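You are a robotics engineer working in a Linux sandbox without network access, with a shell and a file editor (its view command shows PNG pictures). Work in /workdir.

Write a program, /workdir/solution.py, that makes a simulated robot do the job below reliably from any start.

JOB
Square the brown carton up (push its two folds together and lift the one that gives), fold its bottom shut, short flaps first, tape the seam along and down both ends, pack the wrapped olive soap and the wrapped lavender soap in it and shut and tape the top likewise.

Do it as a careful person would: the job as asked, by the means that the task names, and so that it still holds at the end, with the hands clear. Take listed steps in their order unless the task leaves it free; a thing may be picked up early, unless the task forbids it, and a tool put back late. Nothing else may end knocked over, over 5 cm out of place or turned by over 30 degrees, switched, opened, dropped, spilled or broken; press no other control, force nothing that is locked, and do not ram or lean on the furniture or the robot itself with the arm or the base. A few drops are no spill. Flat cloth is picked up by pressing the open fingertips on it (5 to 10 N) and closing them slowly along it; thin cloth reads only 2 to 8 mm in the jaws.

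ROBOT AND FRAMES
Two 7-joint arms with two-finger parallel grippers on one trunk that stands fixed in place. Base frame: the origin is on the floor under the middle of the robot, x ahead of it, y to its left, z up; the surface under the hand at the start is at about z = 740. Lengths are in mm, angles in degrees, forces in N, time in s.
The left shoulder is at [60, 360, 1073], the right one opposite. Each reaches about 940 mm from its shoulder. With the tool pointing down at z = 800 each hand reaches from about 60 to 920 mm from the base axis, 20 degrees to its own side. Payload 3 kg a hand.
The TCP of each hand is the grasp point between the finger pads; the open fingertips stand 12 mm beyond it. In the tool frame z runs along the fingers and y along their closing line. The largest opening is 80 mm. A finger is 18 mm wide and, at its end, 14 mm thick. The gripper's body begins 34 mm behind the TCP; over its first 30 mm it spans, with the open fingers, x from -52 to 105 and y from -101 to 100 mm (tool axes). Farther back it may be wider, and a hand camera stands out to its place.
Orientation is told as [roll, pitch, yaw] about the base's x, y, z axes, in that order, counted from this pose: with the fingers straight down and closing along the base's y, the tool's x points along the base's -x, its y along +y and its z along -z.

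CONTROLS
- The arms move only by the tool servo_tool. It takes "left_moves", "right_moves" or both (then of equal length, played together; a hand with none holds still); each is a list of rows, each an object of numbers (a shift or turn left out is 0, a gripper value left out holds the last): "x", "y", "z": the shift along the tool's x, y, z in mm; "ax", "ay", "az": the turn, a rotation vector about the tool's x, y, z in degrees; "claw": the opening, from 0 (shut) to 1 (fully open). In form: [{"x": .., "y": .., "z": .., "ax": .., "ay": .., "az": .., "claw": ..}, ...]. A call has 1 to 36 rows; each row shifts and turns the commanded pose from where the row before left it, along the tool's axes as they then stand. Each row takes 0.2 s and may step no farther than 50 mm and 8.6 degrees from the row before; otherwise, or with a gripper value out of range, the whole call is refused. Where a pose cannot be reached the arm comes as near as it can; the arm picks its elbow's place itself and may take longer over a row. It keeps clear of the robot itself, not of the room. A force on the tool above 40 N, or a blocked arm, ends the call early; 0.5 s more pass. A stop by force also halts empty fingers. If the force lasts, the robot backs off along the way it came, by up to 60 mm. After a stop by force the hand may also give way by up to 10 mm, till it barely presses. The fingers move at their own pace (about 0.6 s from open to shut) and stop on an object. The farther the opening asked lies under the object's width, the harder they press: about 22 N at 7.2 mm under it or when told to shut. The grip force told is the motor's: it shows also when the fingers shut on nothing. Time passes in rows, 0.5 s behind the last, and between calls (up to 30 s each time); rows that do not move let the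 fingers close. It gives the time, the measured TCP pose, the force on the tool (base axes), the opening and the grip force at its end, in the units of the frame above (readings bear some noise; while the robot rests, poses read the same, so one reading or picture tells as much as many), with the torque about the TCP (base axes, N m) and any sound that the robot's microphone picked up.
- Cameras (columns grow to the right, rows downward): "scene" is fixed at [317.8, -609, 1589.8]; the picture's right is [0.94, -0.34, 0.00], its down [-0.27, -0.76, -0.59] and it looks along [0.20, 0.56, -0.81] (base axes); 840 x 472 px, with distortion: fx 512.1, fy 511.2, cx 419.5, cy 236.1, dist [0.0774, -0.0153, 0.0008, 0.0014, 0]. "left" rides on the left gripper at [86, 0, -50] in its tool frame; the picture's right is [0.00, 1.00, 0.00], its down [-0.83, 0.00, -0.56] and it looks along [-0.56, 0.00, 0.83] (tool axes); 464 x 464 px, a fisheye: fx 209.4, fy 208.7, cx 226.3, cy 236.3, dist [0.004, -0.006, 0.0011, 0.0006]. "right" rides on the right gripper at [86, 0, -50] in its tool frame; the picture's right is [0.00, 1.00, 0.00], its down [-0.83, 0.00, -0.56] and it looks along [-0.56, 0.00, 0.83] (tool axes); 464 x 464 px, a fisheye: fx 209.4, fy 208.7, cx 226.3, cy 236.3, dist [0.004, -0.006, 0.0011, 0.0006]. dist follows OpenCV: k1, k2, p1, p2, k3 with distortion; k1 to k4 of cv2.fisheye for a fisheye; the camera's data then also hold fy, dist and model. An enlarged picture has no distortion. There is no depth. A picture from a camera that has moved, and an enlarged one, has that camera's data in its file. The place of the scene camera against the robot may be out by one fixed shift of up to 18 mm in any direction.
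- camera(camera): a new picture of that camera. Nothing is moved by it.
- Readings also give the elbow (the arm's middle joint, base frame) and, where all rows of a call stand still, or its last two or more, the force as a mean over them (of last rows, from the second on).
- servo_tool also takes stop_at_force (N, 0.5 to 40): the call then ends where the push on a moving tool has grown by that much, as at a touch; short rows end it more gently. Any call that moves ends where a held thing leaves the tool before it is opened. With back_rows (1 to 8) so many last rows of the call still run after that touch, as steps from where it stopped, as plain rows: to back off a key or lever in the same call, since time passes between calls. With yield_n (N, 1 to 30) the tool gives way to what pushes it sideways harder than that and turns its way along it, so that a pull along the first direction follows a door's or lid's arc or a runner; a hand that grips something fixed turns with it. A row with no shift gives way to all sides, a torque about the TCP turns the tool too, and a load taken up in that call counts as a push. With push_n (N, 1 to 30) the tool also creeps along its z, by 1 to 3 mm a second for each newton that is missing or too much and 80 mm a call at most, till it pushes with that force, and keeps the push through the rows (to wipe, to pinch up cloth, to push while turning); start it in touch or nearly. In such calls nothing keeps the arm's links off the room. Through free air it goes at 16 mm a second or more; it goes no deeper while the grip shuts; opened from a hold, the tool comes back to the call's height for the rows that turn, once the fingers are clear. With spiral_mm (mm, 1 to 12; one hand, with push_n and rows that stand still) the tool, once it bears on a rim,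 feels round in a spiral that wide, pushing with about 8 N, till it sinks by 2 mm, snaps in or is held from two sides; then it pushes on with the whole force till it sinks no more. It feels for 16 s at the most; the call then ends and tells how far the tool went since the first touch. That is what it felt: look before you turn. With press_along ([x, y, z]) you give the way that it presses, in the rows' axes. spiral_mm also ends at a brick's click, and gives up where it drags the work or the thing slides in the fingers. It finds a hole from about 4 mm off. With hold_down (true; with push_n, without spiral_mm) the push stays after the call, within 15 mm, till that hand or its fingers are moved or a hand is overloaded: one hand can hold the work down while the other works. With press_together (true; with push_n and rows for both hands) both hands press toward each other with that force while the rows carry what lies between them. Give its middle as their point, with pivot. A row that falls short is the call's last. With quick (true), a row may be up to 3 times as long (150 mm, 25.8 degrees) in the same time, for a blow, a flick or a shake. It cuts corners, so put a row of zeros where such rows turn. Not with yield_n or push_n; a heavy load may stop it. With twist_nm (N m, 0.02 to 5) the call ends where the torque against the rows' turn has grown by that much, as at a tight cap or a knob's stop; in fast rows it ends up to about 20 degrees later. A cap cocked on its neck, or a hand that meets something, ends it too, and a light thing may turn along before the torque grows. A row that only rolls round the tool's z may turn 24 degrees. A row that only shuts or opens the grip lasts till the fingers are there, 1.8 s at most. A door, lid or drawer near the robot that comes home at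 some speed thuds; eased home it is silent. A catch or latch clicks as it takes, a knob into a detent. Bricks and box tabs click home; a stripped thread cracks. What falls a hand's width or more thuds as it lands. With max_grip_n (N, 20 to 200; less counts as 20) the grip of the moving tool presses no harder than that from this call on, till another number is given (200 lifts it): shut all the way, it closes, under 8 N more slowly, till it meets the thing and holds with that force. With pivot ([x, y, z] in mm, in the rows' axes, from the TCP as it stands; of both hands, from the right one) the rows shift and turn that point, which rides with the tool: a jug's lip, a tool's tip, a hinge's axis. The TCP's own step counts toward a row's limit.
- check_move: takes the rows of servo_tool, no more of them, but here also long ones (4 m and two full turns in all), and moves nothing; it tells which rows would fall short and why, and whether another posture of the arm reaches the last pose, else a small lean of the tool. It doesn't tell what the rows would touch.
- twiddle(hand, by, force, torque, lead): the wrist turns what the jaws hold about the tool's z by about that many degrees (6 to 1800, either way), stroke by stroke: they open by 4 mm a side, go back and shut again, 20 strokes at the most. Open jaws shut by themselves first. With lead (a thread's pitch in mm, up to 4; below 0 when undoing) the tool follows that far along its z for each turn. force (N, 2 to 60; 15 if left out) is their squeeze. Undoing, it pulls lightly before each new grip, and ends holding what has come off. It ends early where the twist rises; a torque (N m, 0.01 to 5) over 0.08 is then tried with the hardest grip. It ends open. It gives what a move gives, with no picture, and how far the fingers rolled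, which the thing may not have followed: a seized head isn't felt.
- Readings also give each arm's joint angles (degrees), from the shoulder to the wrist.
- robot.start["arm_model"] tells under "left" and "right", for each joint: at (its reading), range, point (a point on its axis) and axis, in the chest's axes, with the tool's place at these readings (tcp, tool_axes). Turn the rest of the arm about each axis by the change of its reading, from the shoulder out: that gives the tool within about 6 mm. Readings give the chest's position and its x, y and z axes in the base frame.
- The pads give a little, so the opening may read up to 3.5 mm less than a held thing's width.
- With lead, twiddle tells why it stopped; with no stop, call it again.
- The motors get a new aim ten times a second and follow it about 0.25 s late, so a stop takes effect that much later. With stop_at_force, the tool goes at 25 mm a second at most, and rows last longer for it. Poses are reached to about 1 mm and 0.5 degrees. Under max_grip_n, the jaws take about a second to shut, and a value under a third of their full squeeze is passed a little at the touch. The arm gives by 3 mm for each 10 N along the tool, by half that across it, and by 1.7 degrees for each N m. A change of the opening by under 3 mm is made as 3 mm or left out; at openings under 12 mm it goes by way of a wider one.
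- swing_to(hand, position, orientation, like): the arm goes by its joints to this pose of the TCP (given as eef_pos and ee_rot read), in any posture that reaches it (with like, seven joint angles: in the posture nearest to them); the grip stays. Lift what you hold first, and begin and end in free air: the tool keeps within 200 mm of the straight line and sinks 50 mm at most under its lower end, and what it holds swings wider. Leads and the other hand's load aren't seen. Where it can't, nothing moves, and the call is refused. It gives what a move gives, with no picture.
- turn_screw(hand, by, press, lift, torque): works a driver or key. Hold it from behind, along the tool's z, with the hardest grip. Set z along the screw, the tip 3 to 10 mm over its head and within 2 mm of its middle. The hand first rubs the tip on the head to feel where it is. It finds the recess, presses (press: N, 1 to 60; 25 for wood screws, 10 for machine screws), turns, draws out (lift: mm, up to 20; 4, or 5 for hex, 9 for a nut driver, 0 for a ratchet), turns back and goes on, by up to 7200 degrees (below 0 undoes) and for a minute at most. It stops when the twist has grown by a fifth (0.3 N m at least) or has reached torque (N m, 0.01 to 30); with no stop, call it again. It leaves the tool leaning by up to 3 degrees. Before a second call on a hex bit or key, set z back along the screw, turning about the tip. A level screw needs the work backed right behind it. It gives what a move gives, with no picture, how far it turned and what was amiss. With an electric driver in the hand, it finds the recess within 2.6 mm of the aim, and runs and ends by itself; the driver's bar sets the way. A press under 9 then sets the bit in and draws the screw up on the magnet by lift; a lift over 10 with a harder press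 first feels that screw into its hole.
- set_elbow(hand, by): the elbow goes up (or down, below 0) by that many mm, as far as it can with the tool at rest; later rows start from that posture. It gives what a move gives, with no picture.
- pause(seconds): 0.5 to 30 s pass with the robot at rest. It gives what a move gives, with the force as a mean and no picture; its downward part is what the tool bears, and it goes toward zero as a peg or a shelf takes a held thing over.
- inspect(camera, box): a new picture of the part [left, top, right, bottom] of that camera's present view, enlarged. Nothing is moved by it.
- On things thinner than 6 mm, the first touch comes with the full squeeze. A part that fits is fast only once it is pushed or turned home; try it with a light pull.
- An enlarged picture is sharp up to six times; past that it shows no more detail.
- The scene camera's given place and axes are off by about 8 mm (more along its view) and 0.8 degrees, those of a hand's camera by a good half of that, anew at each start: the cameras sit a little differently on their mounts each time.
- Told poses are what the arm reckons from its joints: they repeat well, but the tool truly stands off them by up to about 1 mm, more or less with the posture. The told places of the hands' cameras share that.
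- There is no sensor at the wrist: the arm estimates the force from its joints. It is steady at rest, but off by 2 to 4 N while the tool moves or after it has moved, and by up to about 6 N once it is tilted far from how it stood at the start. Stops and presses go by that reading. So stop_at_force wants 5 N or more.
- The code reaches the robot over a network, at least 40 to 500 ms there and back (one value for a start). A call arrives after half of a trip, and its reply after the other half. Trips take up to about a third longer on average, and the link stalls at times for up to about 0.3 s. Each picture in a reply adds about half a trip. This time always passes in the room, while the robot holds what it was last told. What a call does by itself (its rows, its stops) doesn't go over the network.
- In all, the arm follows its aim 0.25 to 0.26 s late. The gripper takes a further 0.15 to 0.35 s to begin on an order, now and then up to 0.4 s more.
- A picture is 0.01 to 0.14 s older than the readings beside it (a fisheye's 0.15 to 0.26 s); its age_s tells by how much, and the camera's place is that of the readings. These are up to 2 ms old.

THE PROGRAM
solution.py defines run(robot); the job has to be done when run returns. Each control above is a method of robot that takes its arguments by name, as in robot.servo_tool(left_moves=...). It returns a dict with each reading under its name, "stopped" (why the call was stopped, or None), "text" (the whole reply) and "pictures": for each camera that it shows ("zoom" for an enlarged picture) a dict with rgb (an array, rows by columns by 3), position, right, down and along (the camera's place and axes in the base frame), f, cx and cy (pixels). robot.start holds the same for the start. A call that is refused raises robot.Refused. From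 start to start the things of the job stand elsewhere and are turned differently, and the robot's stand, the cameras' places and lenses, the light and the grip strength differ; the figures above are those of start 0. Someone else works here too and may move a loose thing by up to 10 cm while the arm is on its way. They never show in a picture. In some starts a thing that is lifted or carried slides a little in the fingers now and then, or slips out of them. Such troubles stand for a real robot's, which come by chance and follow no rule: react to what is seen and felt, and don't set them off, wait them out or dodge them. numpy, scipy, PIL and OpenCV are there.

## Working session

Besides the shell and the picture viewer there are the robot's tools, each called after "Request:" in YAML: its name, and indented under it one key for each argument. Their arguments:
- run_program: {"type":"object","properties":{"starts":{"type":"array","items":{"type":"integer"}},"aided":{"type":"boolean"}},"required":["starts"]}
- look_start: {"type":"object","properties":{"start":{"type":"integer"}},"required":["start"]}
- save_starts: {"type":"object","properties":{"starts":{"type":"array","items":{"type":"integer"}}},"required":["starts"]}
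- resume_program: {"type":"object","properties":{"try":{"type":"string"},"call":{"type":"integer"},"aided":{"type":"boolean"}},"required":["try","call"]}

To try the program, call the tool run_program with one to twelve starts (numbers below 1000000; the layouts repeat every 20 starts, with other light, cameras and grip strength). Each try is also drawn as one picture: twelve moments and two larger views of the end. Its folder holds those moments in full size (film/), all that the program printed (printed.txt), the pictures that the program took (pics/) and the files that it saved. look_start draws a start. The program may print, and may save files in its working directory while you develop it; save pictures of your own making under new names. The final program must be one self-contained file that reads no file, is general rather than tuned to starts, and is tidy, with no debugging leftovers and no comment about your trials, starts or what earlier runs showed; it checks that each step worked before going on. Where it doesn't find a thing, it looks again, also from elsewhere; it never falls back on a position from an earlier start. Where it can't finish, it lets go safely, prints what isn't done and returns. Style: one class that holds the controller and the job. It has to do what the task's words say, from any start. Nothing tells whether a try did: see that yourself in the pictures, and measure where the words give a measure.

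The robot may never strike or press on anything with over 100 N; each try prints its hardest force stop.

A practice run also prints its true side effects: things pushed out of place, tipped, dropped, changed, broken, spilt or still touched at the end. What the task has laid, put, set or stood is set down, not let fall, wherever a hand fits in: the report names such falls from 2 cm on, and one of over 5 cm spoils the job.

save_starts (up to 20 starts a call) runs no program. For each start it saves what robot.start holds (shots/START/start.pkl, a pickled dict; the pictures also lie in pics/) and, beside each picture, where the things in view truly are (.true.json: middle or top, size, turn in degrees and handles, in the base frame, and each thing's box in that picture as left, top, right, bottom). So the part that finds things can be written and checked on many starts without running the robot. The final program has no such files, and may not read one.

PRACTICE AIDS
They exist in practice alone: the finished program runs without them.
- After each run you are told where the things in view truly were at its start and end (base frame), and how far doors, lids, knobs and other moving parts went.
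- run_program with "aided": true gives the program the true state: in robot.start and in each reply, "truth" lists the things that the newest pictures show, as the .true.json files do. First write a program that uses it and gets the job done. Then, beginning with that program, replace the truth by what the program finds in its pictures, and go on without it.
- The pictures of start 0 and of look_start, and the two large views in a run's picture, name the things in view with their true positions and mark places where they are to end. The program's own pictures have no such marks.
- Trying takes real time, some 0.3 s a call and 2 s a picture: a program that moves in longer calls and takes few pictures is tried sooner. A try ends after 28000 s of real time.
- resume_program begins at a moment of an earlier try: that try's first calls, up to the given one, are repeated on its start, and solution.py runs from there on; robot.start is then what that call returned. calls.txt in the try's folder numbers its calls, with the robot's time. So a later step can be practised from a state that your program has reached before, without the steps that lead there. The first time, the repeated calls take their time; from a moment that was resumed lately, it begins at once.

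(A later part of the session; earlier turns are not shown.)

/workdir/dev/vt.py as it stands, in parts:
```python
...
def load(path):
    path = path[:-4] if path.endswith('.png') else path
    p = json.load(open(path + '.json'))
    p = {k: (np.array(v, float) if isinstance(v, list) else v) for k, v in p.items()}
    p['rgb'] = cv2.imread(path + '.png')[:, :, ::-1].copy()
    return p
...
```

```bash
cd /workdir; cat dev/e1.py; cat dev/p.sh dev/f.py dev/m.py; cat dev/vt.py; cat dev/kin2.py
```

```text
def run(robot):
    c = Ctl(robot)
    O, K = A(606.5, -53, 917), rot(Z, 4)
    def gun(e, z, phi): return tip(O + K @ A(e, 0, z), K @ rot(Y, -phi) @ frame(Y, Z), ROLLER)
    def say(tag):
        c.truth = {}; c.cam('right'); g = c.truth['red tape gun']; R = c.ori('right'); p = c.pos('right')
        a, b = np.array(g['centre']), np.array(g['handles'][0]); d = R.T @ (a - b); turn = math.degrees(math.atan2(d[1], -d[0])) - 10.1
        roll = a + R @ rot(Z, -turn) @ A(-141.3, -50.3, 0)
        print(tag, 'nom', K.T @ (p + R @ ROLLER - O), 'true', K.T @ (roll - O), f'turn {turn:.1f}', 'F', c.force('right'), 'T', c.s['right_torque'], 'w', c.s['right_width'])
    p = c.pos('left')
    c.path(left=[(p + Z * 25, None), (p + A(-30, 120, 60), None)], step=12)
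    c.go('right', *gun(0, 11, 0))
    c.path(right=[gun(-30, 11, 10), gun(-100, 11, 10)], sync=False, step=15); say('top')
    c.path(right=[gun(-100, 11.5, p) for p in range(15, 61, 5)], sync=False, step=20); say('leant')
    RL = K @ rot(Z, -90) @ rot(Y, -25) @ R0
    c.path(left=[tip(O + K @ A(55, 130, 70), RL), tip(O + K @ A(55, 45, 40), RL)])
    c.path(left=[tip(O + K @ A(55, 45, -1), RL)], step=6)
    c.path(right=[gun(-116, 11.5, 60), gun(-124, 9, 60), gun(-129, 2, 60), gun(-127, -4, 60)], sync=False, step=6); say('corner')
    c.go('right', *gun(-120, -5, 60), sync=False, step=5); say('in')
    for z in (-25, -55):
        c.go('right', *gun(-120, z, 60), sync=False, step=5); say(f'z{z}')
    for phi in (50, 42, 36, 30, 24):
        c.go('right', *gun(-120 - max(0, 28.5 * math.sin(math.radians(66 - phi)) - 12), -55, phi), sync=False, step=8); say(f'phi{phi}')
    c.go('right', *gun(-150, -55, 24), step=5); say('off')
    c.go('right', *gun(-170, -55, 24), step=5); say('off')
    c.go('left', c.pos('left') + A(0, 80, 80))
    c.go('left', *c.look('left', O + A(-125, -8, -30), 220, (0.35, -1, -0.45), -Z)); c.cam('left'); c.zoom('left', [126, 136, 326, 336])
#!/bin/sh
# compact view of the last run's printed output: p.sh [first-n-lines]
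d=$(ls -d /workdir/runs/* | tail -1)
head -${1:-200} $d/printed.txt | sed -E 's/\.0([],])/\1/g; s/ +/ /g' | cut -c1-230
import sys, glob, subprocess
# usage: f.py [run-prefix] [frames...]  -> tmp/a.jpg
d = sorted(glob.glob('/workdir/runs/*'))[-1] if len(sys.argv) < 2 or sys.argv[1] == '-' else sorted(glob.glob('/workdir/runs/' + sys.argv[1] + '*'))[0]
fs = sorted(glob.glob(d + '/film/*.png'))
if len(sys.argv) > 2: fs = [fs[int(k)] for k in sys.argv[2:]]
cols = 3 if len(fs) > 4 else 2
subprocess.run(['python3', '/workdir/dev/m.py', '/workdir/tmp/a.jpg', str(cols), str(240 if len(fs) > 6 else 270 if len(fs) > 4 else 380)] + fs)
import sys,cv2,numpy as np
# usage: m.py out cols height files...
out,cols,h=sys.argv[1],int(sys.argv[2]),int(sys.argv[3])
ims=[]
for f in sys.argv[4:]:
    im=cv2.imread(f); s=h/im.shape[0]
    im=cv2.resize(im,None,fx=s,fy=s,interpolation=cv2.INTER_AREA if s<1 else cv2.INTER_CUBIC)[:h]
    cv2.putText(im,f.split('/')[-1][:-4],(5,18),0,0.6,(0,255,255),2)
    ims.append(im)
w=max(i.shape[1] for i in ims)
ims=[np.pad(i,((0,h-i.shape[0]),(0,w-i.shape[1]),(0,0))) for i in ims]
while len(ims)%cols: ims.append(np.zeros_like(ims[0]))
cv2.imwrite(out,np.vstack([np.hstack(ims[j:j+cols]) for j in range(0,len(ims),cols)]),[cv2.IMWRITE_JPEG_QUALITY,88])
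import json, cv2, numpy as np
np.set_printoptions(precision=1, suppress=True, linewidth=170)
def load(path):
    path = path[:-4] if path.endswith('.png') else path
    p = json.load(open(path + '.json'))
    p = {k: (np.array(v, float) if isinstance(v, list) else v) for k, v in p.items()}
    p['rgb'] = cv2.imread(path + '.png')[:, :, ::-1].copy()
    return p
def project(p, P):
    P = np.asarray(P, float); d = P - p['position']
    x, y, z = d @ p['right'], d @ p['down'], d @ p['along']
    k = p.get('dist')
    if p.get('model') == 'fisheye':
        r = np.hypot(x, y) + 1e-9; t = np.arctan2(r, z)
        s = t * (1 + k[0] * t**2 + k[1] * t**4 + k[2] * t**6 + k[3] * t**8) / r
        a, b = x * s, y * s
    else:
        z = np.where(z > 1, z, 1e-3); a, b = x / z, y / z
        if k is not None:
            r2 = np.minimum(a * a + b * b, 4); g = 1 + k[0] * r2 + k[1] * r2**2 + k[4] * r2**3
            a, b = a * g + 2 * k[2] * a * b + k[3] * (r2 + 2 * a * a), b * g + k[2] * (r2 + 2 * b * b) + 2 * k[3] * a * b
    return np.stack([p['f'] * a + p['cx'], p.get('fy', p['f']) * b + p['cy']], -1)
def ray(p, uv):
    uv = np.asarray(uv, float).reshape(-1, 1, 2)
    K = np.array([[p['f'], 0, p['cx']], [0, p.get('fy', p['f']), p['cy']], [0, 0, 1]])
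    if p.get('model') == 'fisheye': n = cv2.fisheye.undistortPoints(uv, K, p['dist'])
    else: n = cv2.undistortPoints(uv, K, p.get('dist', np.zeros(5)))
    n = n.reshape(-1, 2)
    d = n[:, :1] * p['right'] + n[:, 1:] * p['down'] + p['along']
    return d / np.linalg.norm(d, axis=1, keepdims=True)
def tri(obs):
    M = np.zeros((3, 3)); b = np.zeros(3)
    for p, uv in obs:
        d = ray(p, uv)[0]; Q = np.eye(3) - np.outer(d, d); M += Q; b += Q @ p['position']
    x = np.linalg.solve(M, b)
    return x, [float(np.round(np.linalg.norm(np.cross(x - p['position'], ray(p, uv)[0])), 1)) for p, uv in obs]
def ortho(p, o, u, v, ur, vr, s=2.0, grid=20):
    """image: columns along u, rows along -v"""
    a = np.arange(ur[0], ur[1], 1 / s); b = np.arange(vr[1], vr[0], -1 / s)
    P = np.asarray(o, float) + a[None, :, None] * np.asarray(u, float) + b[:, None, None] * np.asarray(v, float)
    m = project(p, P).astype(np.float32)
    im = cv2.remap(p['rgb'], m[..., 0], m[..., 1], cv2.INTER_CUBIC)[:, :, ::-1].copy()
    if grid:
        ov = im.copy()
        for g in range(int(np.ceil(ur[0] / grid) * grid), int(ur[1]), grid):
            x = int((g - ur[0]) * s); cv2.line(ov, (x, 0), (x, im.shape[0]), (255, 255, 255), 1); cv2.putText(im, str(g), (x + 1, 10), 0, 0.35, (0, 255, 255), 1)
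        for g in range(int(np.ceil(vr[0] / grid) * grid), int(vr[1]), grid):
            y = int((vr[1] - g) * s); cv2.line(ov, (0, y), (im.shape[1], y), (255, 255, 255), 1); cv2.putText(im, str(g), (1, y - 2), 0, 0.35, (0, 255, 255), 1)
        im = cv2.addWeighted(im, 0.75, ov, 0.25, 0)
    return im
import pickle, numpy as np
_s = pickle.load(open('/workdir/shots/0/start.pkl', 'rb'))
def rotm(ax, ang):
    K = np.array([[0, -ax[2], ax[1]], [ax[2], 0, -ax[0]], [-ax[1], ax[0], 0]])
    return np.eye(3) + np.sin(ang)[:, None, None] * K + (1 - np.cos(ang))[:, None, None] * (K @ K)
class Arm:
    """batched FK / IK"""
    def __init__(s, hand, start=_s):
        m = start['arm_model'][hand]; s.at = np.array(m['at']); s.rng = np.array(m['range'])
        c = np.array(start['chest position'])
        s.pt = np.array(m['point']) + c; s.ax = np.array(m['axis']); s.tcp = np.array(m['tcp']) + c; s.R = np.array(m['tool_axes']).T
        s.ax /= np.linalg.norm(s.ax, axis=1, keepdims=True)
    def fk(s, q):
        n = len(q); R = np.tile(np.eye(3), (n, 1, 1)); t = np.zeros((n, 3)); P = []; Ax = []
        for i in range(7):
            J = rotm(s.ax[i], np.radians(q[:, i] - s.at[i]))
            P.append(R @ s.pt[i] + t); Ax.append(R @ s.ax[i])
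            t = t + np.einsum('nij,nj->ni', R, s.pt[i] - J @ s.pt[i]); R = R @ J
        return R @ s.tcp + t, R @ s.R, np.stack(P, 1), np.stack(Ax, 1)
    def err(s, q, p, R):
        x, Q, P, Ax = s.fk(q); D = R @ Q.transpose(0, 2, 1)
        v = np.stack([D[:, 2, 1] - D[:, 1, 2], D[:, 0, 2] - D[:, 2, 0], D[:, 1, 0] - D[:, 0, 1]], 1) / 2
        sn = np.linalg.norm(v, axis=1, keepdims=True) + 1e-12; an = np.arctan2(sn, (np.trace(D, axis1=1, axis2=2)[:, None] - 1) / 2)
        return np.concatenate([(p - x) / 300, v / sn * an], 1), np.concatenate([np.cross(Ax, x[:, None] - P) / 300, Ax], 2).transpose(0, 2, 1), P
    def ik(s, p, R, q0, it=30, pull=0.15):
        q = np.array(q0, float)
        for k in range(it):
            e, J, P = s.err(q, p, R)
            Ji = J.transpose(0, 2, 1) @ np.linalg.inv(J @ J.transpose(0, 2, 1) + 1e-4 * np.eye(6))
            g = (np.exp(-(q - s.rng[:, 0]) / 12) - np.exp(-(s.rng[:, 1] - q) / 12)) * pull * (k < it - 4)
            dq = np.einsum('nij,nj->ni', Ji, e - np.einsum('nij,nj->ni', J, g)) + g
            dq *= np.minimum(1, 0.25 / (np.abs(dq).max(1, keepdims=True) + 1e-9))
            q = np.clip(q + np.degrees(dq), s.rng[:, 0], s.rng[:, 1])
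        e, J, P = s.err(q, p, R)
        return q, np.linalg.norm(e, axis=1) * 300, P
    def margin(s, q): return np.minimum(q - s.rng[:, 0], s.rng[:, 1] - q)
```

```bash
cd /workdir; ls runs; ls runs/*015* runs/*015*/film; cat runs/*010*/calls.txt | tail -5; ls runs/*020*
```

```text
002_start3
003_start19
004_start3
005_start3
006_start3
007_start3
008_start3
009_start3
010_start3
011_start3
012_start3
013_start3
014_start3
015_start3
016_start3
017_start3
018_start3
019_start3
020_start3
021_start3
022_start3
023_start3
024_start3
025_start3
runs/015_start3:
calls.txt
film
film.png
pics
printed.txt
solution.py

runs/015_start3/film:
00_73s.png
01_78s.png
02_86s.png
03_97s.png
04_103s.png
05_114s.png
06_139s.png
07_140s.png
08_150s.png
09_159s.png
10_167s.png
11_168s.png
65 117.6 s servo_tool
66 118.0 s camera
67 138.9 s pause
68 139.3 s camera
69 139.8 s camera
calls.txt
film
film.png
pics
printed.txt
solution.py
```

View /workdir/start0/pics/000_scene.png

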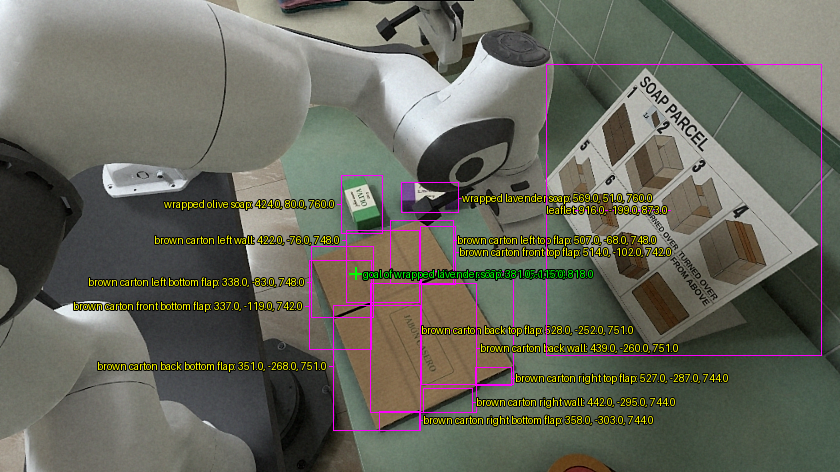

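View /workdir/tmp/lay.png

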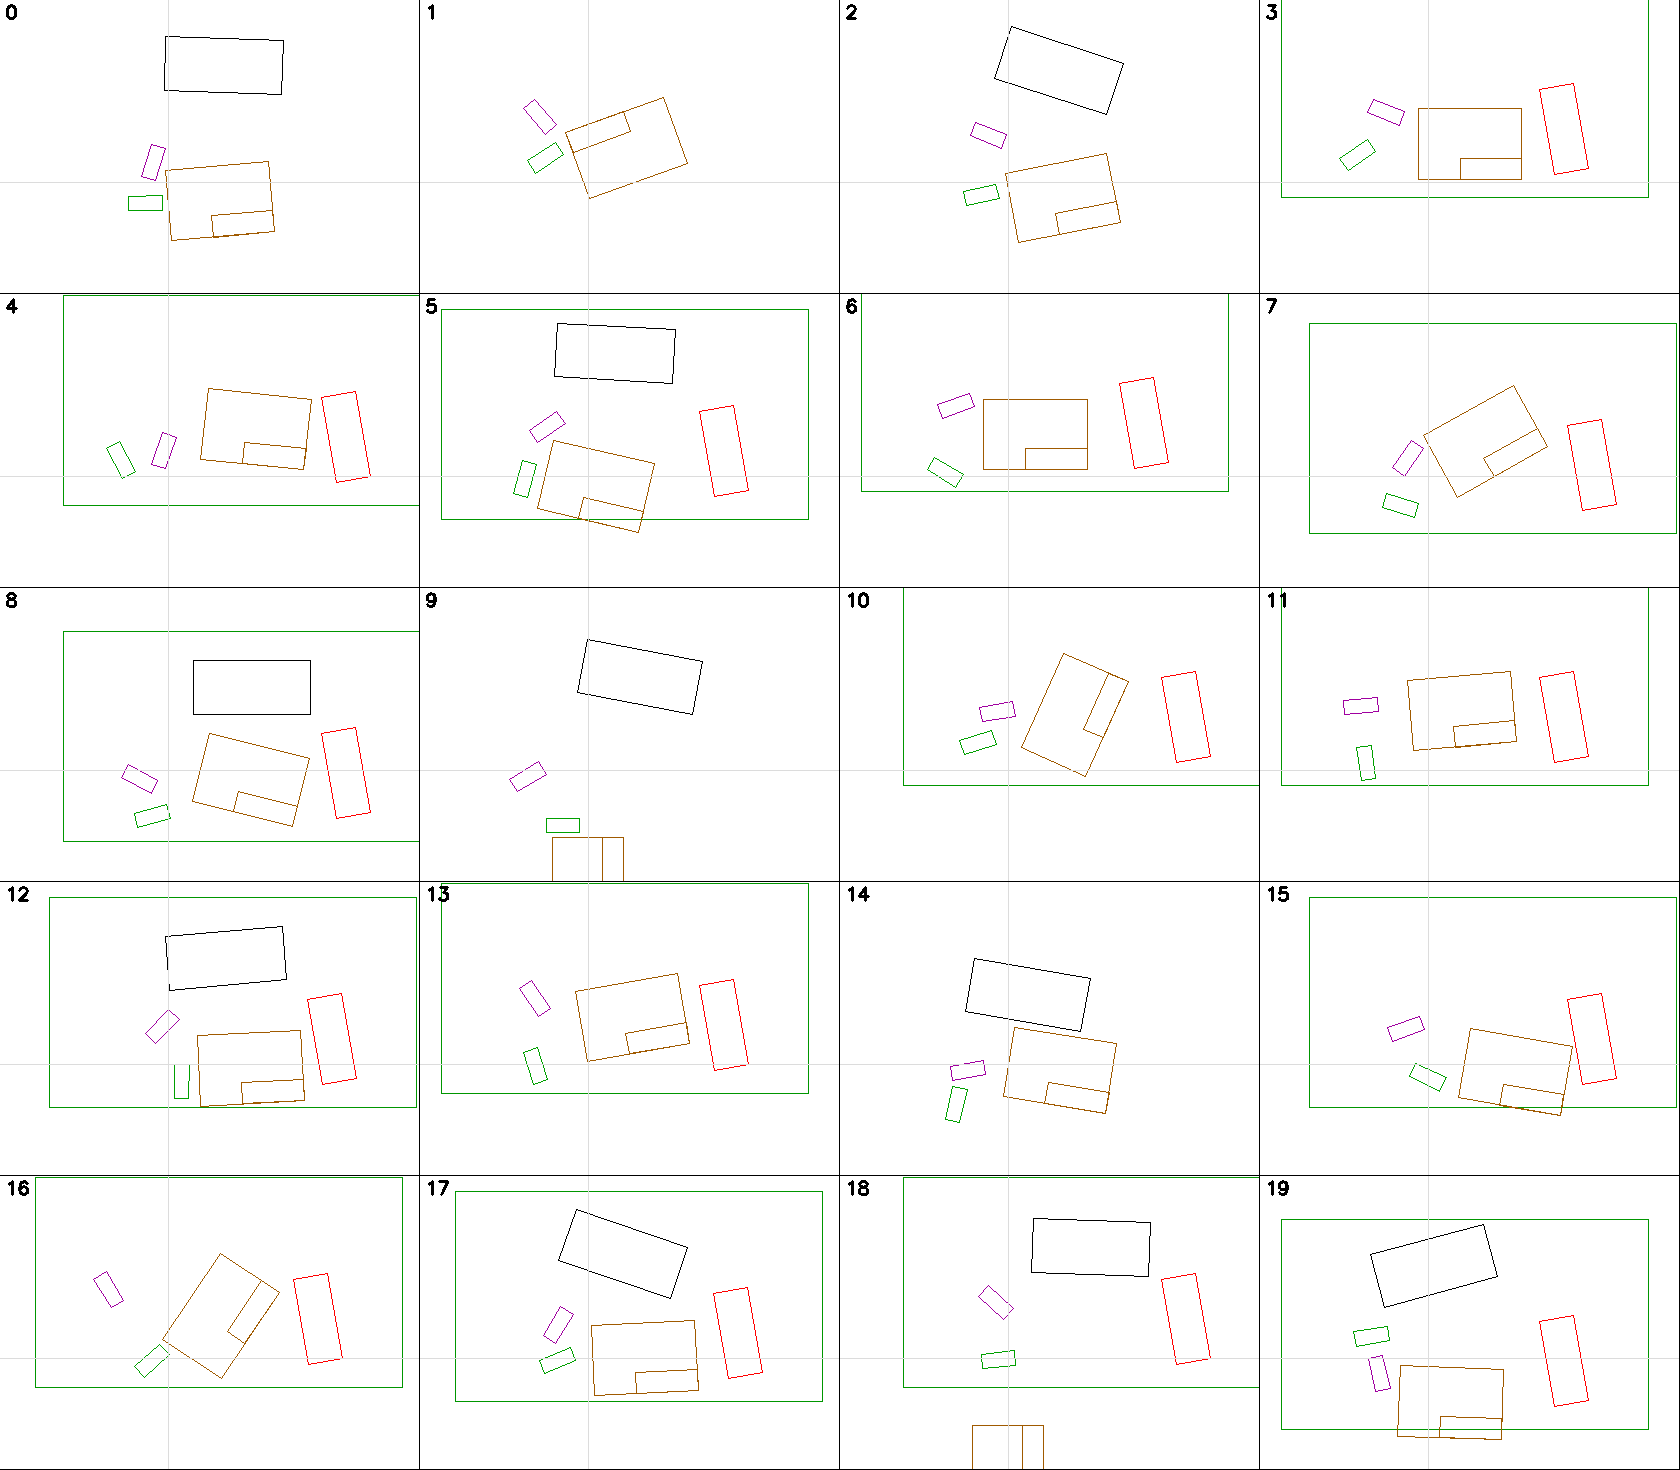

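```bash
cd /workdir; for r in 010 015 017 019 020 021 022; do echo "#### $r"; sed -n '/^def run/,$p' runs/${r}_start3/solution.py; done
```

```text
#### 010
def run(robot):
    c = Ctl(robot)
    C = A(635, -103, 740); e = A(0, -1, 0); n = A(1, 0, 0)
    arc = lambda th: 150 * (e * math.cos(math.radians(th)) + Z * math.sin(math.radians(th)))
    RR = frame(-Z - e * math.tan(math.radians(30)), -n)
    K = C + e * 110 + Z * 6
    off = (0, -15, -5.3)
    c.grip('right', 30)
    c.path(left=[(c.pos('left') + e * 27, None)], right=[tip(K + arc(45.5) + e * 40 + Z * 50, RR, off)])
    c.path(right=[tip(K + arc(45.5) + e * 15 + Z * 2, RR, off), tip(K + arc(45.5) + Z * 1, RR, off)], step=6)
    c.st('hook', 'right')
    c.path(right=[tip(K + arc(t) - Z * 1.5 - e * 2, RR, off) for t in range(48, 70, 4)], step=5)
    c.st('68', 'right')
    # shift along with the left hand's back as the block
    c.path(right=[tip(K + arc(t) - Z * 2.5 - e * 2 + e * (t - 68) * 1.6, RR, off) for t in range(72, 101, 4)], step=5)
    T = c.st('100', 'right'); c.show()
    th = T['brown carton right wall']['now']
    c.go('right', c.pos('right') - Z * 3, step=1)
    c.go('left', c.pos('left') - e * 100 + Z * 200, step=10)
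    T = c.st('left away', 'right')
    for t2 in (115, 130, 145):
        p = c.pos('right')
        c.path(right=[(p + arc(th + (t2 - th) * k / 4) - arc(th), None) for k in (1, 2, 3, 4)], step=5); th = t2
        T = c.st(f'{t2}', 'right')
    p = c.pos('right')
    c.path(right=[(p + arc(t) - arc(th) + Z * (th - t) * 0.4 + e * (th - t) * 0.3, None) for t in range(140, 60, -5)], step=6)
    c.st('released', 'right')
    robot.pause(seconds=20)
    c.st('20 s', 'right'); c.cam('scene')
#### 015
def run(robot):
    c = Ctl(robot)
    O = A(639.5, -128, 819)
    def RRf(roll, tilt): return rot(X, -tilt) @ rot(Y, roll) @ frame(Y, Z)
    RL = frame(rot(X, 35) @ -Y, -Z)
    offL = (-9, 0, 12)
    c.take(robot.servo_tool(left_moves=[{'claw': 0}] * 3, right_moves=[{'claw': 1}] * 3))
    c.go('right', c.pos('right') + A(0, -60, 60))
    def hands(O, gap, roll, tilt=0):
        R = rot(Y, roll + 25) @ rot(Y, -25) @ frame(Y, Z)
        R = R @ rot(Y, 0)
        return tip(O + Y * (113.5 + gap), RL, offL), tip(O - Y * (113.5 + gap), R)
    l, r = hands(O + Z * 120, 60, -25); c.path(left=[l], right=[r]); c.show()
    O = O + A(-8, 0, 12)
    l, r = hands(O, 15, -25); c.path(left=[l], right=[r], step=10); c.show()
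    l, r = hands(O, -4, -25); c.path(left=[l], right=[r], step=3, sync=False); c.show('pinch')
    ws = [hands(O + Z * 80, -4, -25)] + [hands(O + Z * 80, -4, a) for a in range(-20, 66, 5)]
    c.path(left=[w[0] for w in ws], right=[w[1] for w in ws], step=10, sync=False); c.show('turned'); c.st('turned')
    l, r = hands(A(O[0], O[1], 740 + 128 + 8), -4, 65); c.path(left=[l], right=[r], step=4, sync=False); c.show('down')
    l, r = hands(A(O[0], O[1], 740 + 128 + 8), 20, 65); c.path(left=[l], right=[r], step=4, sync=False)
    l, r = hands(A(O[0], O[1], 1020), 100, 65); c.path(left=[l], right=[r], step=15, sync=False)
    T = c.st('free')
    for k, v in T.items():
        if 'carton' in k: print(k, v.get('centre'), v.get('pivot'), v.get('size'), v.get('foot_top_z'))
#### 017
def run(robot):
    c = Ctl(robot)
    O = A(619, -135, 917)
    c.path(left=[(A(600, 100, 1130), down(0))], right=[(A(600, -420, 1100), down(0))], claw=0.5)
    c.go('left', A(541, -132, 1060), down(90)); c.show()
    c.go('left', A(541, -132, 978), step=15)
    c.grip('left', 0); c.st('gripped')
    O2 = A(620, -60, 917)
    ws = [(O + (O2 - O) * a / 90 + rot(Z, -a) @ (A(541, -132, 978) - O) + Z * 0, down(90 - a)) for a in range(6, 91, 6)]
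    c.path(left=ws, step=15); c.st('yawed')
    c.grip('left', 40); c.go('left', c.pos('left') + Z * 70); T = c.st('free')
    O = A(*T['brown carton inside']['top'][:2], 917); print(O)
    def hands(e, z, t, x=0):
        return tip(O + A(x, e, z), rot(X, -t) @ down(-90)), tip(O + A(x, -e, z), rot(X, t) @ down(90))
    l, r = hands(160, 150, 40); c.path(left=[l], right=[r], claw=0); c.show()
    def arc(a, rad=55):
        s, k = math.sin(math.radians(a)), math.cos(math.radians(a))
        return 76 - rad * s + 9 * k, rad * k + 9 * s
    l, r = hands(*arc(-15), 40); c.path(left=[l], right=[r], step=15); c.st('pre')
    for a0, a1, t in ((-15, 10, 40), (10, 20, 40), (20, 45, 40), (45, 70, 40), (70, 90, 40), (90, 100, 40)):
        ws = [hands(*arc(a), t) for a in np.linspace(a0, a1, 5)[1:]]
        c.path(left=[w[0] for w in ws], right=[w[1] for w in ws], step=8, stop_at_force=15); c.st(f'a{a1}')
        if c.s['stopped']: break
    scene_zoom(c, O, 90)
    l, r = hands(160, 150, 40); c.path(left=[l], right=[r], step=10); c.st('released')
#### 019
def run(robot):
    c = Ctl(robot)
    O = A(622, -60, 917)
    def hands(e, z, t, x=0):
        return tip(O + A(x, e, z), rot(X, -t) @ down(-90)), tip(O + A(x, -e, z), rot(X, t) @ down(90))
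    def both(ws, **kw): return c.path(left=[w[0] for w in ws], right=[w[1] for w in ws], **kw)
    both([hands(130, 130, 20), hands(55, 120, 20)], claw=0); c.show()
    both([hands(55, 46, 20)], step=15); c.st('in')
    def arc(g, rad=46):
        s, k = math.sin(math.radians(g)), math.cos(math.radians(g))
        return 75 + rad * s - 9, rad * k + 4 * s
    for a0, a1 in ((0, 10), (10, 20), (20, 45), (45, 70), (70, 85)):
        both([hands(*arc(a), 20) for a in np.linspace(a0, a1, 5)], step=8, sync=False); c.st(f'g{a1}')
    both([hands(*arc(a), 20) for a in np.linspace(85, 20, 5)] + [hands(90, 130, 20)], step=12); c.st('released')
    c.path(left=[(A(600, 250, 1100), down(-90))], right=[tip(O + A(0, 26, 110), down(90))], claw=1); c.show()
    c.path(right=[tip(O + A(0, 26, -8), down(90))], step=10, stop_at_force=25); c.st('z-8')
    c.take(robot.pause(seconds=25)); c.st('held')
    c.path(right=[tip(O + A(0, 26, 60), down(90))], step=10); c.st('released')
    for z in (-25, -40, -50, -58):
        c.path(right=[tip(O + A(0, 26, z), down(90))], step=10, stop_at_force=25); c.st(f'z{z}')
        if c.s['stopped']: break
    c.path(right=[tip(O + A(0, 26, 110), down(90))], step=10); c.st('released')
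#### 020
def run(robot):
    c = Ctl(robot)
    O = A(603.5, -58, 917); K = rot(Z, 1.5)
    def hands(e, z, t, x=0):
        return tip(O + K @ A(x, e, z), K @ rot(X, -t) @ down(-90)), tip(O + K @ A(x, -e, z), K @ rot(X, t) @ down(90))
    def both(ws, **kw): return c.path(left=[w[0] for w in ws], right=[w[1] for w in ws], **kw)
    def arc(a, rad=55):
        s, k = math.sin(math.radians(a)), math.cos(math.radians(a))
        return 76 - rad * s + 9 * k, rad * k + 9 * s
    both([hands(170, 130, 40), hands(170, 35, 40)], claw=0); c.st('out')
    for a0, a1 in ((-60, -20), (-20, 5), (5, 15), (15, 25), (25, 35)):
        both([hands(*arc(a), 40) for a in np.linspace(a0, a1, 5)], step=6, sync=False); c.st(f'a{a1}')
        if abs(c.force('left')[1]) > 18: break
    both([hands(*arc(a), 40) for a in np.linspace(a1, -50, 5)] + [hands(170, 130, 40)], step=12); c.st('released')
    both([hands(130, 130, 20), hands(55, 120, 20), hands(55, 46, 20)]); 
    def arc(g, rad=46):
        s, k = math.sin(math.radians(g)), math.cos(math.radians(g))
        return 75 + rad * s - 9, rad * k + 4 * s
    both([hands(*arc(a), 20) for a in np.linspace(0, 85, 15)], step=8, sync=False)
    both([hands(*arc(a), 20) for a in np.linspace(85, 20, 5)] + [hands(90, 130, 20)], step=12); T = c.st('spread')
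    O = A(*T['brown carton inside']['top'][:2], 917) - K @ X
    c.path(left=[(A(600, 250, 1100), down(-90))], right=[tip(O + A(0, 26, 110), down(90))], claw=1)
    R = K @ down(90)
    for sg in (1, -1):
        c.path(right=[tip(O + K @ A(sg * 100, 28, 60), R)], claw=0.8)
        c.path(right=[tip(O + K @ A(sg * 100, 28, -36), R)], step=8, stop_at_force=25); c.st('down')
        for w in (44, 34, 26, 20):
            c.path(right=[tip(O + K @ A(sg * (114 - w / 2), 28, -36), R)] * 4, claw=w / 80); c.st(f'w {w}'); print(c.s['right_width'], c.s['right_grip_force'])
        c.path(right=[tip(O + K @ A(sg * 100, 28, -36), R)] * 4, claw=0.8)
        c.path(right=[tip(O + K @ A(sg * 100, 28, 60), R)], step=10); c.st('released')
#### 021
def run(robot):
    c = Ctl(robot)
    O, K = box_frame(c.st('start'), 917); print(O)
    def hands(e, z, t, x=0):
        return tip(O + K @ A(x, e, z), K @ rot(X, -t) @ down(-90)), tip(O + K @ A(x, -e, z), K @ rot(X, t) @ down(90))
    def both(ws, **kw): return c.path(left=[w[0] for w in ws], right=[w[1] for w in ws], **kw)
    def arc(a):
        s, k = math.sin(math.radians(a)), math.cos(math.radians(a)); rad = 48 - a / 20
        return 76 - rad * s + 8 * k, rad * k + 6 * s
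    c.path(right=[(c.pos('right') + Z * 80, None)])
    both([hands(165, 130, 25), hands(160, 48, 25)], claw=0); c.st('out')
    both([hands(*arc(0), 25)], step=8); c.st('0')
    for a0, a1 in ((0, 20), (20, 45), (45, 70), (70, 90)):
        both([hands(*arc(a), 25) for a in np.linspace(a0, a1, 5)], step=6, sync=False); c.st(f'a{a1}')
        if abs(c.force('left')[1]) > 18: return
    both([hands(32, 0, 25)], step=2, sync=False); c.st('press')
    both([hands(*arc(a), 25) for a in np.linspace(90, 30, 5)] + [hands(100, 130, 25)], step=12); O, K = box_frame(c.st('released'), 917)
    RL = K @ rot(Z, -45) @ rot(Y, -35) @ R0
    c.path(left=[tip(O + K @ A(-55, 0, 90), RL)], right=[(A(620, -420, 1000), down(10))], claw=1)
    c.path(left=[tip(O + K @ A(-55, 0, 6), RL)], step=8); c.st('hold')
    c.path(left=[tip(O + K @ A(-55, 0, 2), RL)], step=2, sync=False); c.st('hold2')
    G = A(689, -486, 771) + rot(Z, 10) @ A(-50, -17, 0)
    c.go('right', G + Z * 70, down(10), claw=0.7); c.go('right', G, step=12); c.grip('right', 0)
    c.go('right', G + Z * 250)
    def gun(e, z, phi): return tip(O + K @ A(e, 0, z), K @ rot(Y, -phi) @ frame(Y, Z), ROLLER)
    p, R = gun(165, 60, 0)
    c.go('right', p + A(0, -150, 0), R); c.go('right', p, R); c.go('right', *gun(150, -50, 0)); c.show(); c.st('ready'); scene_zoom(c, O, 80); c.cam('left')
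#### 022
def run(robot):
    c = Ctl(robot)
    O, K = A(606.5, -53, 917), rot(Z, 4)
    def gun(e, z, phi): return tip(O + K @ A(e, 0, z), K @ rot(Y, -phi) @ frame(Y, Z), ROLLER)
    def say(tag):
        print(tag, 'roller', K.T @ (c.pos('right') + c.ori('right') @ ROLLER - O), 'FR', c.force('right'), 'FL', c.force('left'))
    c.go('left', c.pos('left') - Z * 5, step=2); say('left')
    c.go('right', *gun(135, -50, 0)); say('near')
    for e in (128, 125, 122, 119):
        c.go('right', *gun(e, -50, 0), sync=False, step=3); say(f'e{e}')
    c.st('pressed')
    for z in (-35, -20, -5, 2):
        c.go('right', *gun(119, z, 0), sync=False, step=5); say(f'z{z}')
    c.path(right=[gun(113 + 8 * math.cos(a), 2 + 9 * math.sin(a), 0) for a in np.radians([20, 45, 70, 90])], sync=False); say('corner')
    for e in (90, 60, 30, 0):
        c.go('right', *gun(e, 11, 0), sync=False, step=8); say(f'e{e}')
    T = c.st('mid', 'left'); print(list(T)); c.zoom('left', [100, 100, 360, 360]); c.cam('scene'); scene_zoom(c, O, 80)
```

```bash
cd /workdir; python3 dev/f.py 015
```

```text
(no output)
```

View /workdir/tmp/a.jpg

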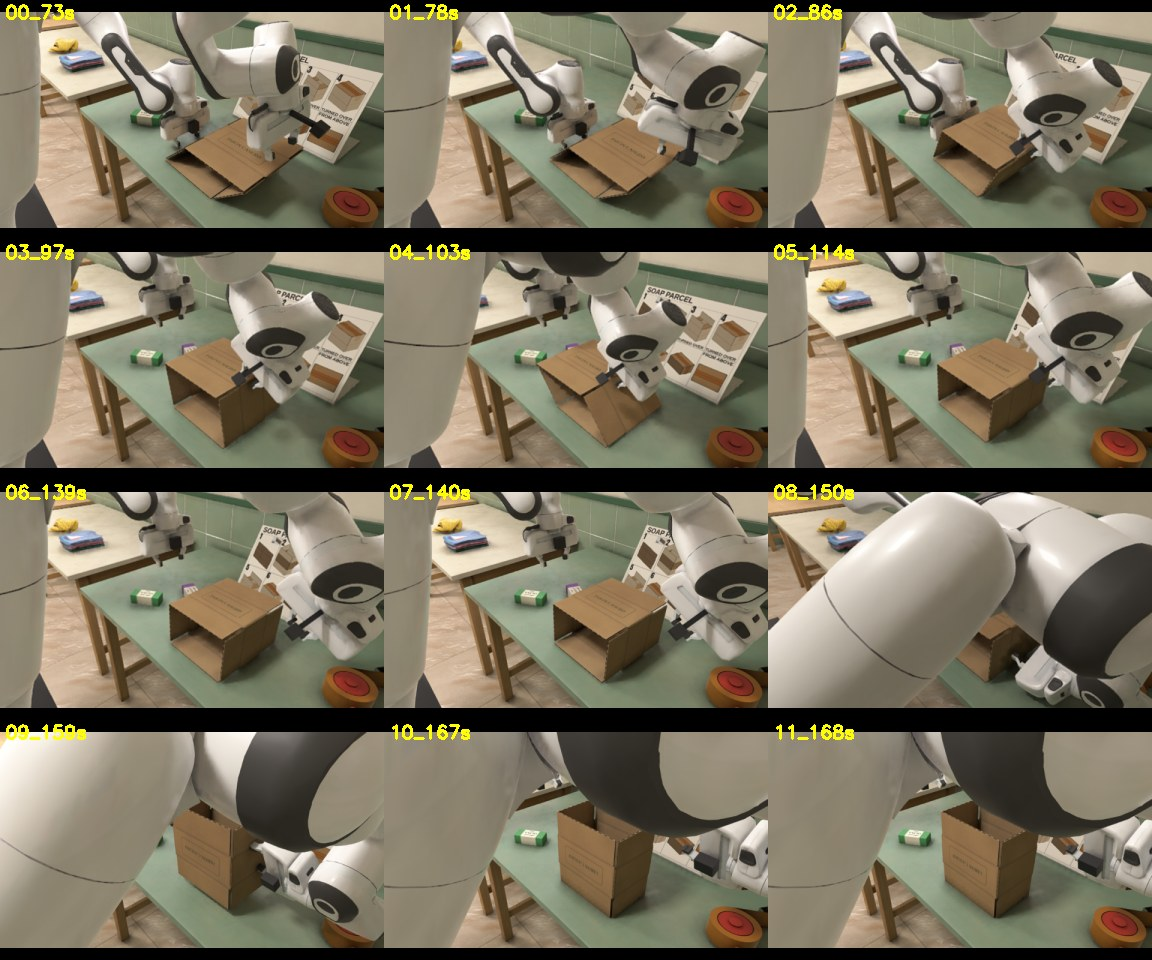

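```bash
cd /workdir; for r in 008 009; do echo "#### $r"; sed -n '/^def run/,$p' runs/${r}_start3/solution.py; sed -E 's/\.0([],])/\1/g; s/ +/ /g' runs/${r}_start3/printed.txt | cut -c1-200 | head -40; done; echo; sed -E 's/\.0([],])/\1/g; s/ +/ /g' runs/010_start3/printed.txt | cut -c1-200 | head -20
```

```text
#### 008
def run(robot):
    c = Ctl(robot)
    C = A(635, -75, 740); e = A(0, -1, 0); n = A(1, 0, 0)
    for k in range(9):
        r = c.path(right=[(c.pos('right') + Z * (2 if k < 4 else 5), None)], step=1)
        print(k, c.pos('left'), c.pos('right'), c.force('left'), c.force('right'))
        T = c.st(f'k {k}', 'left')
        if r['stopped'] or T['brown carton back wall']['now'] < 170: break
0 [637.1 45.8 752.7] [ 634.4 -342.2 757.4] [-3.6 30.4 5.3] [ 0.9 -29.6 -0.1]
[21] k 0: C [637, -74, 742] yaw -91.0 tilt 0 in [592, -74, 819] walls R2 B178 L2 | bottom l0 r-0 f0 b0 | top l0 r-0 f0 b0 | F [-3.6 30.4 5.3] [ 0.9 -29.6 -0.1]
1 [637.2 45.7 752.6] [ 634.5 -342.1 760. ] [-3.3 30.3 5.3] [ 0.7 -29.7 0. ]
[23] k 1: C [637, -74, 742] yaw -91.0 tilt 0 in [592, -74, 818] walls R3 B177 L3 | bottom l0 r-0 f0 b0 | top l0 r-0 f0 b0 | F [-3.3 30.3 5.3] [ 0.7 -29.7 0. ]
2 [637.2 45.6 752.6] [ 634.5 -342.1 762.4] [-3.2 30.3 5.5] [ 0.8 -28. 0.3]
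[24] k 2: C [637, -74, 742] yaw -91.0 tilt 0 in [592, -74, 818] walls R4 B176 L4 | bottom l0 r-0 f0 b0 | top l0 r-0 f0 b0 | F [-3.2 30.3 5.5] [ 0.8 -28. 0.3]
3 [637.2 45.6 752.6] [ 634.8 -341.8 763.5] [-3. 30. 5.1] [ 0.4 -28.7 0. ]
[26] k 3: C [637, -74, 742] yaw -91.0 tilt 0 in [593, -74, 818] walls R5 B175 L5 | bottom l0 r-0 f0 b0 | top l0 r-0 f0 b0 | F [-3. 30. 5.1] [ 0.4 -28.7 0. ]
4 [637.3 45.5 752.6] [ 635.2 -341.3 770.4] [-3.1 30. 5.6] [ -0.7 -28.1 0.7]
[29] k 4: C [637, -74, 742] yaw -90.0 tilt 0 in [593, -74, 818] walls R7 B173 L7 | bottom l0 r-0 f0 b0 | top l0 r-0 f0 b0 | F [-3.1 30. 5.6] [ -0.7 -28.1 0.7]
5 [637.3 45.4 752.6] [ 635.3 -340.5 775.7] [-2.2 29.2 4.8] [ 0.3 -26.5 0.7]
[31] k 5: C [637, -75, 742] yaw -90.0 tilt 0 in [593, -74, 818] walls R9 B171 L9 | bottom l0 r-0 f0 b0 | top l0 r-0 f0 b0 | F [-2.2 29.2 4.8] [ 0.3 -26.5 0.7]
6 [637.3 44.6 752.9] [ 635. -340.2 781.5] [-2.1 28.1 5.1] [ -0.6 -24.7 2.6]
[33] k 6: C [637, -75, 742] yaw -91.0 tilt 0 in [593, -75, 818] walls R12 B168 L12 | bottom l0 r-0 f0 b0 | top l0 r-0 f0 b0 | F [-2.1 28.1 5.1] [ -0.6 -24.7 2.6]
#### 009
def run(robot):
    c = Ctl(robot)
    C = A(635, -75, 740); e = A(0, -1, 0); n = A(1, 0, 0)
    arc = lambda th: 150 * (e * math.cos(math.radians(th)) + Z * math.sin(math.radians(th)))
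    th = 11.7
    for t2 in (20, 30, 42, 55, 68, 80):
        f = c.force('right') @ e
        ex = np.clip((f - 9) / 2.0 * 0.7, -2, 4)
        p = c.pos('right')
        r = c.path(right=[(p + arc(th + (t2 - th) * k / 4) - arc(th) + e * ex * k / 4, None) for k in (1, 2, 3, 4)], left=[(c.pos('left') - e * ex * k / 4, None) for k in (1, 2, 3, 4)], step=3)
        print(t2, c.pos('left'), c.pos('right'))
        T = c.st(f'th {t2}', 'left'); th = t2
        if r['stopped']: break
    c.cam('scene')
    c.go('right', c.pos('right') + e * 100 + Z * 20, step=5)
    c.st('released', 'right')
    robot.pause(seconds=10)
    c.st('10 s', 'right')
20 [637. 44.6 752.8] [ 635.3 -335. 802.6]
[36] th 20: C [637, -76, 742] yaw -90.0 tilt 0 in [593, -75, 818] walls R20 B160 L20 | bottom l0 r-0 f0 b0 | top l0 r-0 f0 b0 | F [ 0.2 19. 4.4] [ 0.8 -17.5 2.7]
30 [636.6 44.4 752.9] [ 635.7 -324.1 827. ]
[40] th 30: C [637, -76, 742] yaw -90.0 tilt 0 in [592, -76, 818] walls R30 B150 L30 | bottom l0 r-0 f0 b0 | top l0 r-0 f0 b0 | F [-0.6 14.9 3.8] [ 0.1 -12.3 3.4]
42 [636.3 44.4 752.8] [ 635.7 -306.1 853.4]
[44] th 42: C [637, -77, 742] yaw -90.0 tilt 0 in [592, -77, 819] walls R43 B137 L43 | bottom l0 r-0 f0 b0 | top l0 r-0 f0 b0 | F [ 0. 12.4 2.9] [ 1.1 -11.2 5.3]
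55 [636.3 44.6 752.9] [ 635.6 -281. 876.4]
[48] th 55: C [637, -77, 742] yaw -90.0 tilt 0 in [592, -78, 819] walls R56 B124 L56 | bottom l0 r-0 f0 b0 | top l0 r-0 f0 b0 | F [-1.4 11.9 3. ] [ 0.4 -9.7 5.6]
68 [638.5 50.2 756.4] [ 635.6 -255.5 891.8]
[51] th 68: C [638, -81, 742] yaw -91.0 tilt 0 in [593, -80, 818] walls R69 B111 L69 | bottom l0 r-0 f0 b0 | top l0 r-0 f0 b0 | F [-3.1 24.6 10.7] [ 0.5 -17.4 4.2]
80 [635.3 45. 753. ] [ 634.9 -221.3 898.9]
[55] th 80: C [636, -136, 742] yaw -90.0 tilt 0 in None walls R104 B76 L104 | bottom l0 r-0 f0 b0 | top l0 r-0 f0 b0 | F [-0.7 7.2 4.7] [-0.6 -4.7 0.6]
[61] released: C [635, -103, 742] yaw -90.0 tilt 0 in None walls R46 B134 L46 | bottom l0 r-0 f0 b0 | top l0 r-0 f0 b0 | F [0. 0.8 3.1] [-0.1 2.5 -0.8]
[61] 10 s: C [635, -103, 742] yaw -90.0 tilt 0 in None walls R46 B134 L46 | bottom l0 r-0 f0 b0 | top l0 r-0 f0 b0 | F [0. 0.8 3.1] [-0.1 2.5 -0.8]

 stopped: stopped in row 11 (left hand): the force on the tool passed its limit at 40 N (the reading
[82] hook: C [635, -96, 742] yaw -90.0 tilt 0 in [591, -96, 818] walls R46 B134 L46 | bottom l0 r-0 f0 b0 | top l0 r-0 f0 b0 | F [-0.8 0.4 1. ] [ 0.6 -4.1 2.4]
[86] 68: C [637, -98, 742] yaw -91.0 tilt 0 in [592, -98, 818] walls R67 B113 L67 | bottom l0 r-0 f0 b0 | top l0 r-0 f0 b0 | F [-2.7 17. 8.9] [ 0.4 -13.4 3.1]
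 stopped: stopped in row 10 (left hand): the force on the tool passed its limit at 40 N (the reading
[90] 100: C [635, -148, 742] yaw -90.0 tilt 0 in None walls R102 B78 L102 | bottom l0 r-0 f0 b0 | top l0 r-0 f0 b0 | F [-0.3 -0.4 0.3] [-0.7 -2.2 0.2]
[89.5] l p [634.6 27.7 753.6] r [ 0. -7.3 -89.8] F [-0.3 -0.4 0.3] T [0.1, 0.07, 0.04] w 80.0 q [ 14. 48. 15. 101. -9. 30. -57.] 
[89.5] r p [ 634.9 -226.8 896.7] r [30.5 0. 0.1] F [-0.7 -2.2 0.2] T [0.24, 0.01, -0.13] w 30.1 q [ -2. 22. 10. 119. 41. 43. -24.] 
[97] left away: C [635, -148, 742] yaw -90.0 tilt 0 in None walls R103 B77 L103 | bottom l0 r-0 f0 b0 | top l0 r-0 f0 b0 | F [-0.3 -0.3 0.8] [ 0.6 -0.3 5.1]
[100] 115: C [635, -148, 742] yaw -90.0 tilt 0 in None walls R117 B63 L117 | bottom l0 r-0 f0 b0 | top l0 r-0 f0 b0 | F [-0.5 -0.6 0.7] [ 0.7 -0.5 3.7]
[103] 130: C [636, -143, 742] yaw -90.0 tilt 0 in [591, -143, 818] walls R132 B48 L132 | bottom l0 r-0 f0 b0 | top l0 r-0 f0 b0 | F [ 0. -1. 0.6] [-0.3 -3.5 0.9]
 stopped: stopped in row 8 (right hand): the force on the tool passed its limit at 44 N (the reading
[106] 145: C [640, -130, 742] yaw -89.0 tilt 0 in [595, -131, 818] walls R135 B45 L135 | bottom l0 r-0 f0 b0 | top l0 r-0 f0 b0 | F [-0.3 0.2 0.3] [-1.2 -0.4 4.6]
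[118] released: C [639, -125, 742] yaw -90.0 tilt 0 in [595, -125, 818] walls R88 B92 L88 | bottom l0 r-0 f0 b0 | top l0 r-0 f0 b0 | F [-0.1 0.7 1.2] [ 0.6 -0.6 2.4]
[118] 20 s: C [639, -125, 742] yaw -90.0 tilt 0 in [595, -125, 818] walls R88 B92 L88 | bottom l0 r-0 f0 b0 | top l0 r-0 f0 b0 | F [-0.1 0.7 1.2] [ 0.6 -0.6 2.4]
```

```bash
cd /workdir; ls shots/3 shots/3/pics; python3 -c "
import json
t=json.load(open('shots/3/pics/000_scene.true.json'))
th=t['things'] if isinstance(t,dict) else t
for x in th: print(x)
print([k for k in t] if isinstance(t,dict) else '')
" | cut -c1-420
```

```text
shots/3:
pics
start.pkl

shots/3/pics:
000_left.json
000_left.png
000_left.true.json
000_right.json
000_right.png
000_right.true.json
000_scene.json
000_scene.png
000_scene.true.json
{'name': 'brown carton', 'centre': [635.0, -75.0, 742.0], 'size': [220.0, 101.0, 4.0], 'yaw': -90.0, 'tilt': 0, 'foot_top_z': [740.0, 743.0]}
{'name': 'wrapped olive soap', 'centre': [596.0, 251.0, 760.0], 'size': [120.0, 52.0, 40.0], 'yaw': 125.0, 'tilt': 0, 'foot_top_z': [740.0, 780.0], 'box': [285, 211, 357, 250]}
{'name': 'brown carton inside', 'top': [590.0, -75.0, 818.0], 'size': [208.0, 138.0], 'yaw': -90.0}
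{'name': 'wrapped lavender soap', 'centre': [749.0, 149.0, 760.0], 'size': [120.0, 52.0, 40.0], 'yaw': -112.0, 'tilt': 0, 'foot_top_z': [740.0, 780.0], 'box': [398, 199, 444, 251]}
{'name': 'brown carton back bottom flap', 'centre': [546.0, -225.0, 751.0], 'handles': [[517.0, -260.0, 751.0]], 'moves': 'turns', 'axis': [0.0, -1.0, 0.0], 'pivot': [584.0, -225.0, 751.0], 'now': 0.0, 'shut_open': [90.0, 0.0], 'box': [414, 338, 580, 469]}
{'name': 'brown carton back wall', 'centre': [635.0, -225.0, 751.0], 'moves': 'turns', 'axis': [-1.0, 0.0, 0.0], 'pivot': [635.0, -335.0, 749.0], 'now': 178.0, 'shut_open': [90.0, 0.0], 'box': [452, 308, 632, 434]}
{'name': 'brown carton right bottom flap', 'centre': [550.0, -260.0, 744.0], 'handles': [[520.0, -236.0, 744.0]], 'moves': 'turns', 'axis': [0.0, 1.0, -0.03], 'pivot': [588.0, -260.0, 744.0], 'now': -0.0, 'shut_open': [90.0, 0.0], 'box': [452, 396, 581, 469]}
{'name': 'brown carton right wall', 'centre': [635.0, -260.0, 744.0], 'moves': 'turns', 'axis': [-1.0, 0.0, 0.0], 'pivot': [635.0, -185.0, 743.0], 'now': 2.0, 'shut_open': [90.0, 0.0], 'box': [583, 394, 629, 435]}
{'name': 'brown carton front bottom flap', 'centre': [546.0, -75.0, 742.0], 'handles': [[516.0, -39.0, 742.0]], 'moves': 'turns', 'axis': [0.0, 1.0, 0.0], 'pivot': [584.0, -75.0, 742.0], 'now': 0.0, 'shut_open': [90.0, 0.0], 'box': [351, 314, 451, 396]}
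{'name': 'brown carton back top flap', 'centre': [724.0, -225.0, 751.0], 'handles': [[754.0, -225.0, 751.0]], 'moves': 'turns', 'axis': [0.0, 1.0, 0.0], 'pivot': [686.0, -225.0, 751.0], 'now': 0.0, 'shut_open': [90.0, 0.0], 'box': [503, 289, 661, 389]}
{'name': 'brown carton left bottom flap', 'centre': [550.0, -40.0, 748.0], 'handles': [[520.0, -64.0, 749.0]], 'moves': 'turns', 'axis': [0.0, -1.0, 0.03], 'pivot': [588.0, -40.0, 748.0], 'now': 0.0, 'shut_open': [90.0, 0.0], 'box': [352, 293, 454, 360]}
{'name': 'brown carton left wall', 'centre': [635.0, -40.0, 748.0], 'moves': 'turns', 'axis': [-1.0, 0.0, 0.0], 'pivot': [635.0, -115.0, 749.0], 'now': 2.0, 'shut_open': [90.0, 0.0], 'box': [390, 269, 499, 336]}
{'name': 'brown carton right top flap', 'centre': [720.0, -260.0, 744.0], 'handles': [[750.0, -260.0, 744.0]], 'moves': 'turns', 'axis': [0.0, -1.0, 0.03], 'pivot': [682.0, -260.0, 744.0], 'now': -0.0, 'shut_open': [90.0, 0.0], 'box': [629, 365, 658, 390]}
{'name': 'brown carton front top flap', 'centre': [724.0, -75.0, 742.0], 'handles': [[754.0, -75.0, 742.0]], 'moves': 'turns', 'axis': [0.0, -1.0, 0.0], 'pivot': [686.0, -75.0, 742.0], 'now': 0.0, 'shut_open': [90.0, 0.0], 'box': [501, 290, 531, 308]}
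{'name': 'brown carton left top flap', 'centre': [720.0, -40.0, 748.0], 'handles': [[750.0, -40.0, 748.0]], 'moves': 'turns', 'axis': [0.0, 1.0, -0.03], 'pivot': [682.0, -40.0, 748.0], 'now': 0.0, 'shut_open': [90.0, 0.0], 'box': [435, 254, 531, 308]}
{'name': 'red tape gun', 'centre': [689.0, -486.0, 769.0], 'size': [307.0, 125.0, 58.0], 'yaw': 10.0, 'tilt': 0, 'foot_top_z': [740.0, 798.0], 'handles': [[600.0, -519.0, 769.0]], 'box': [702, 377, 856, 482]}
['time_s', 'things']
```

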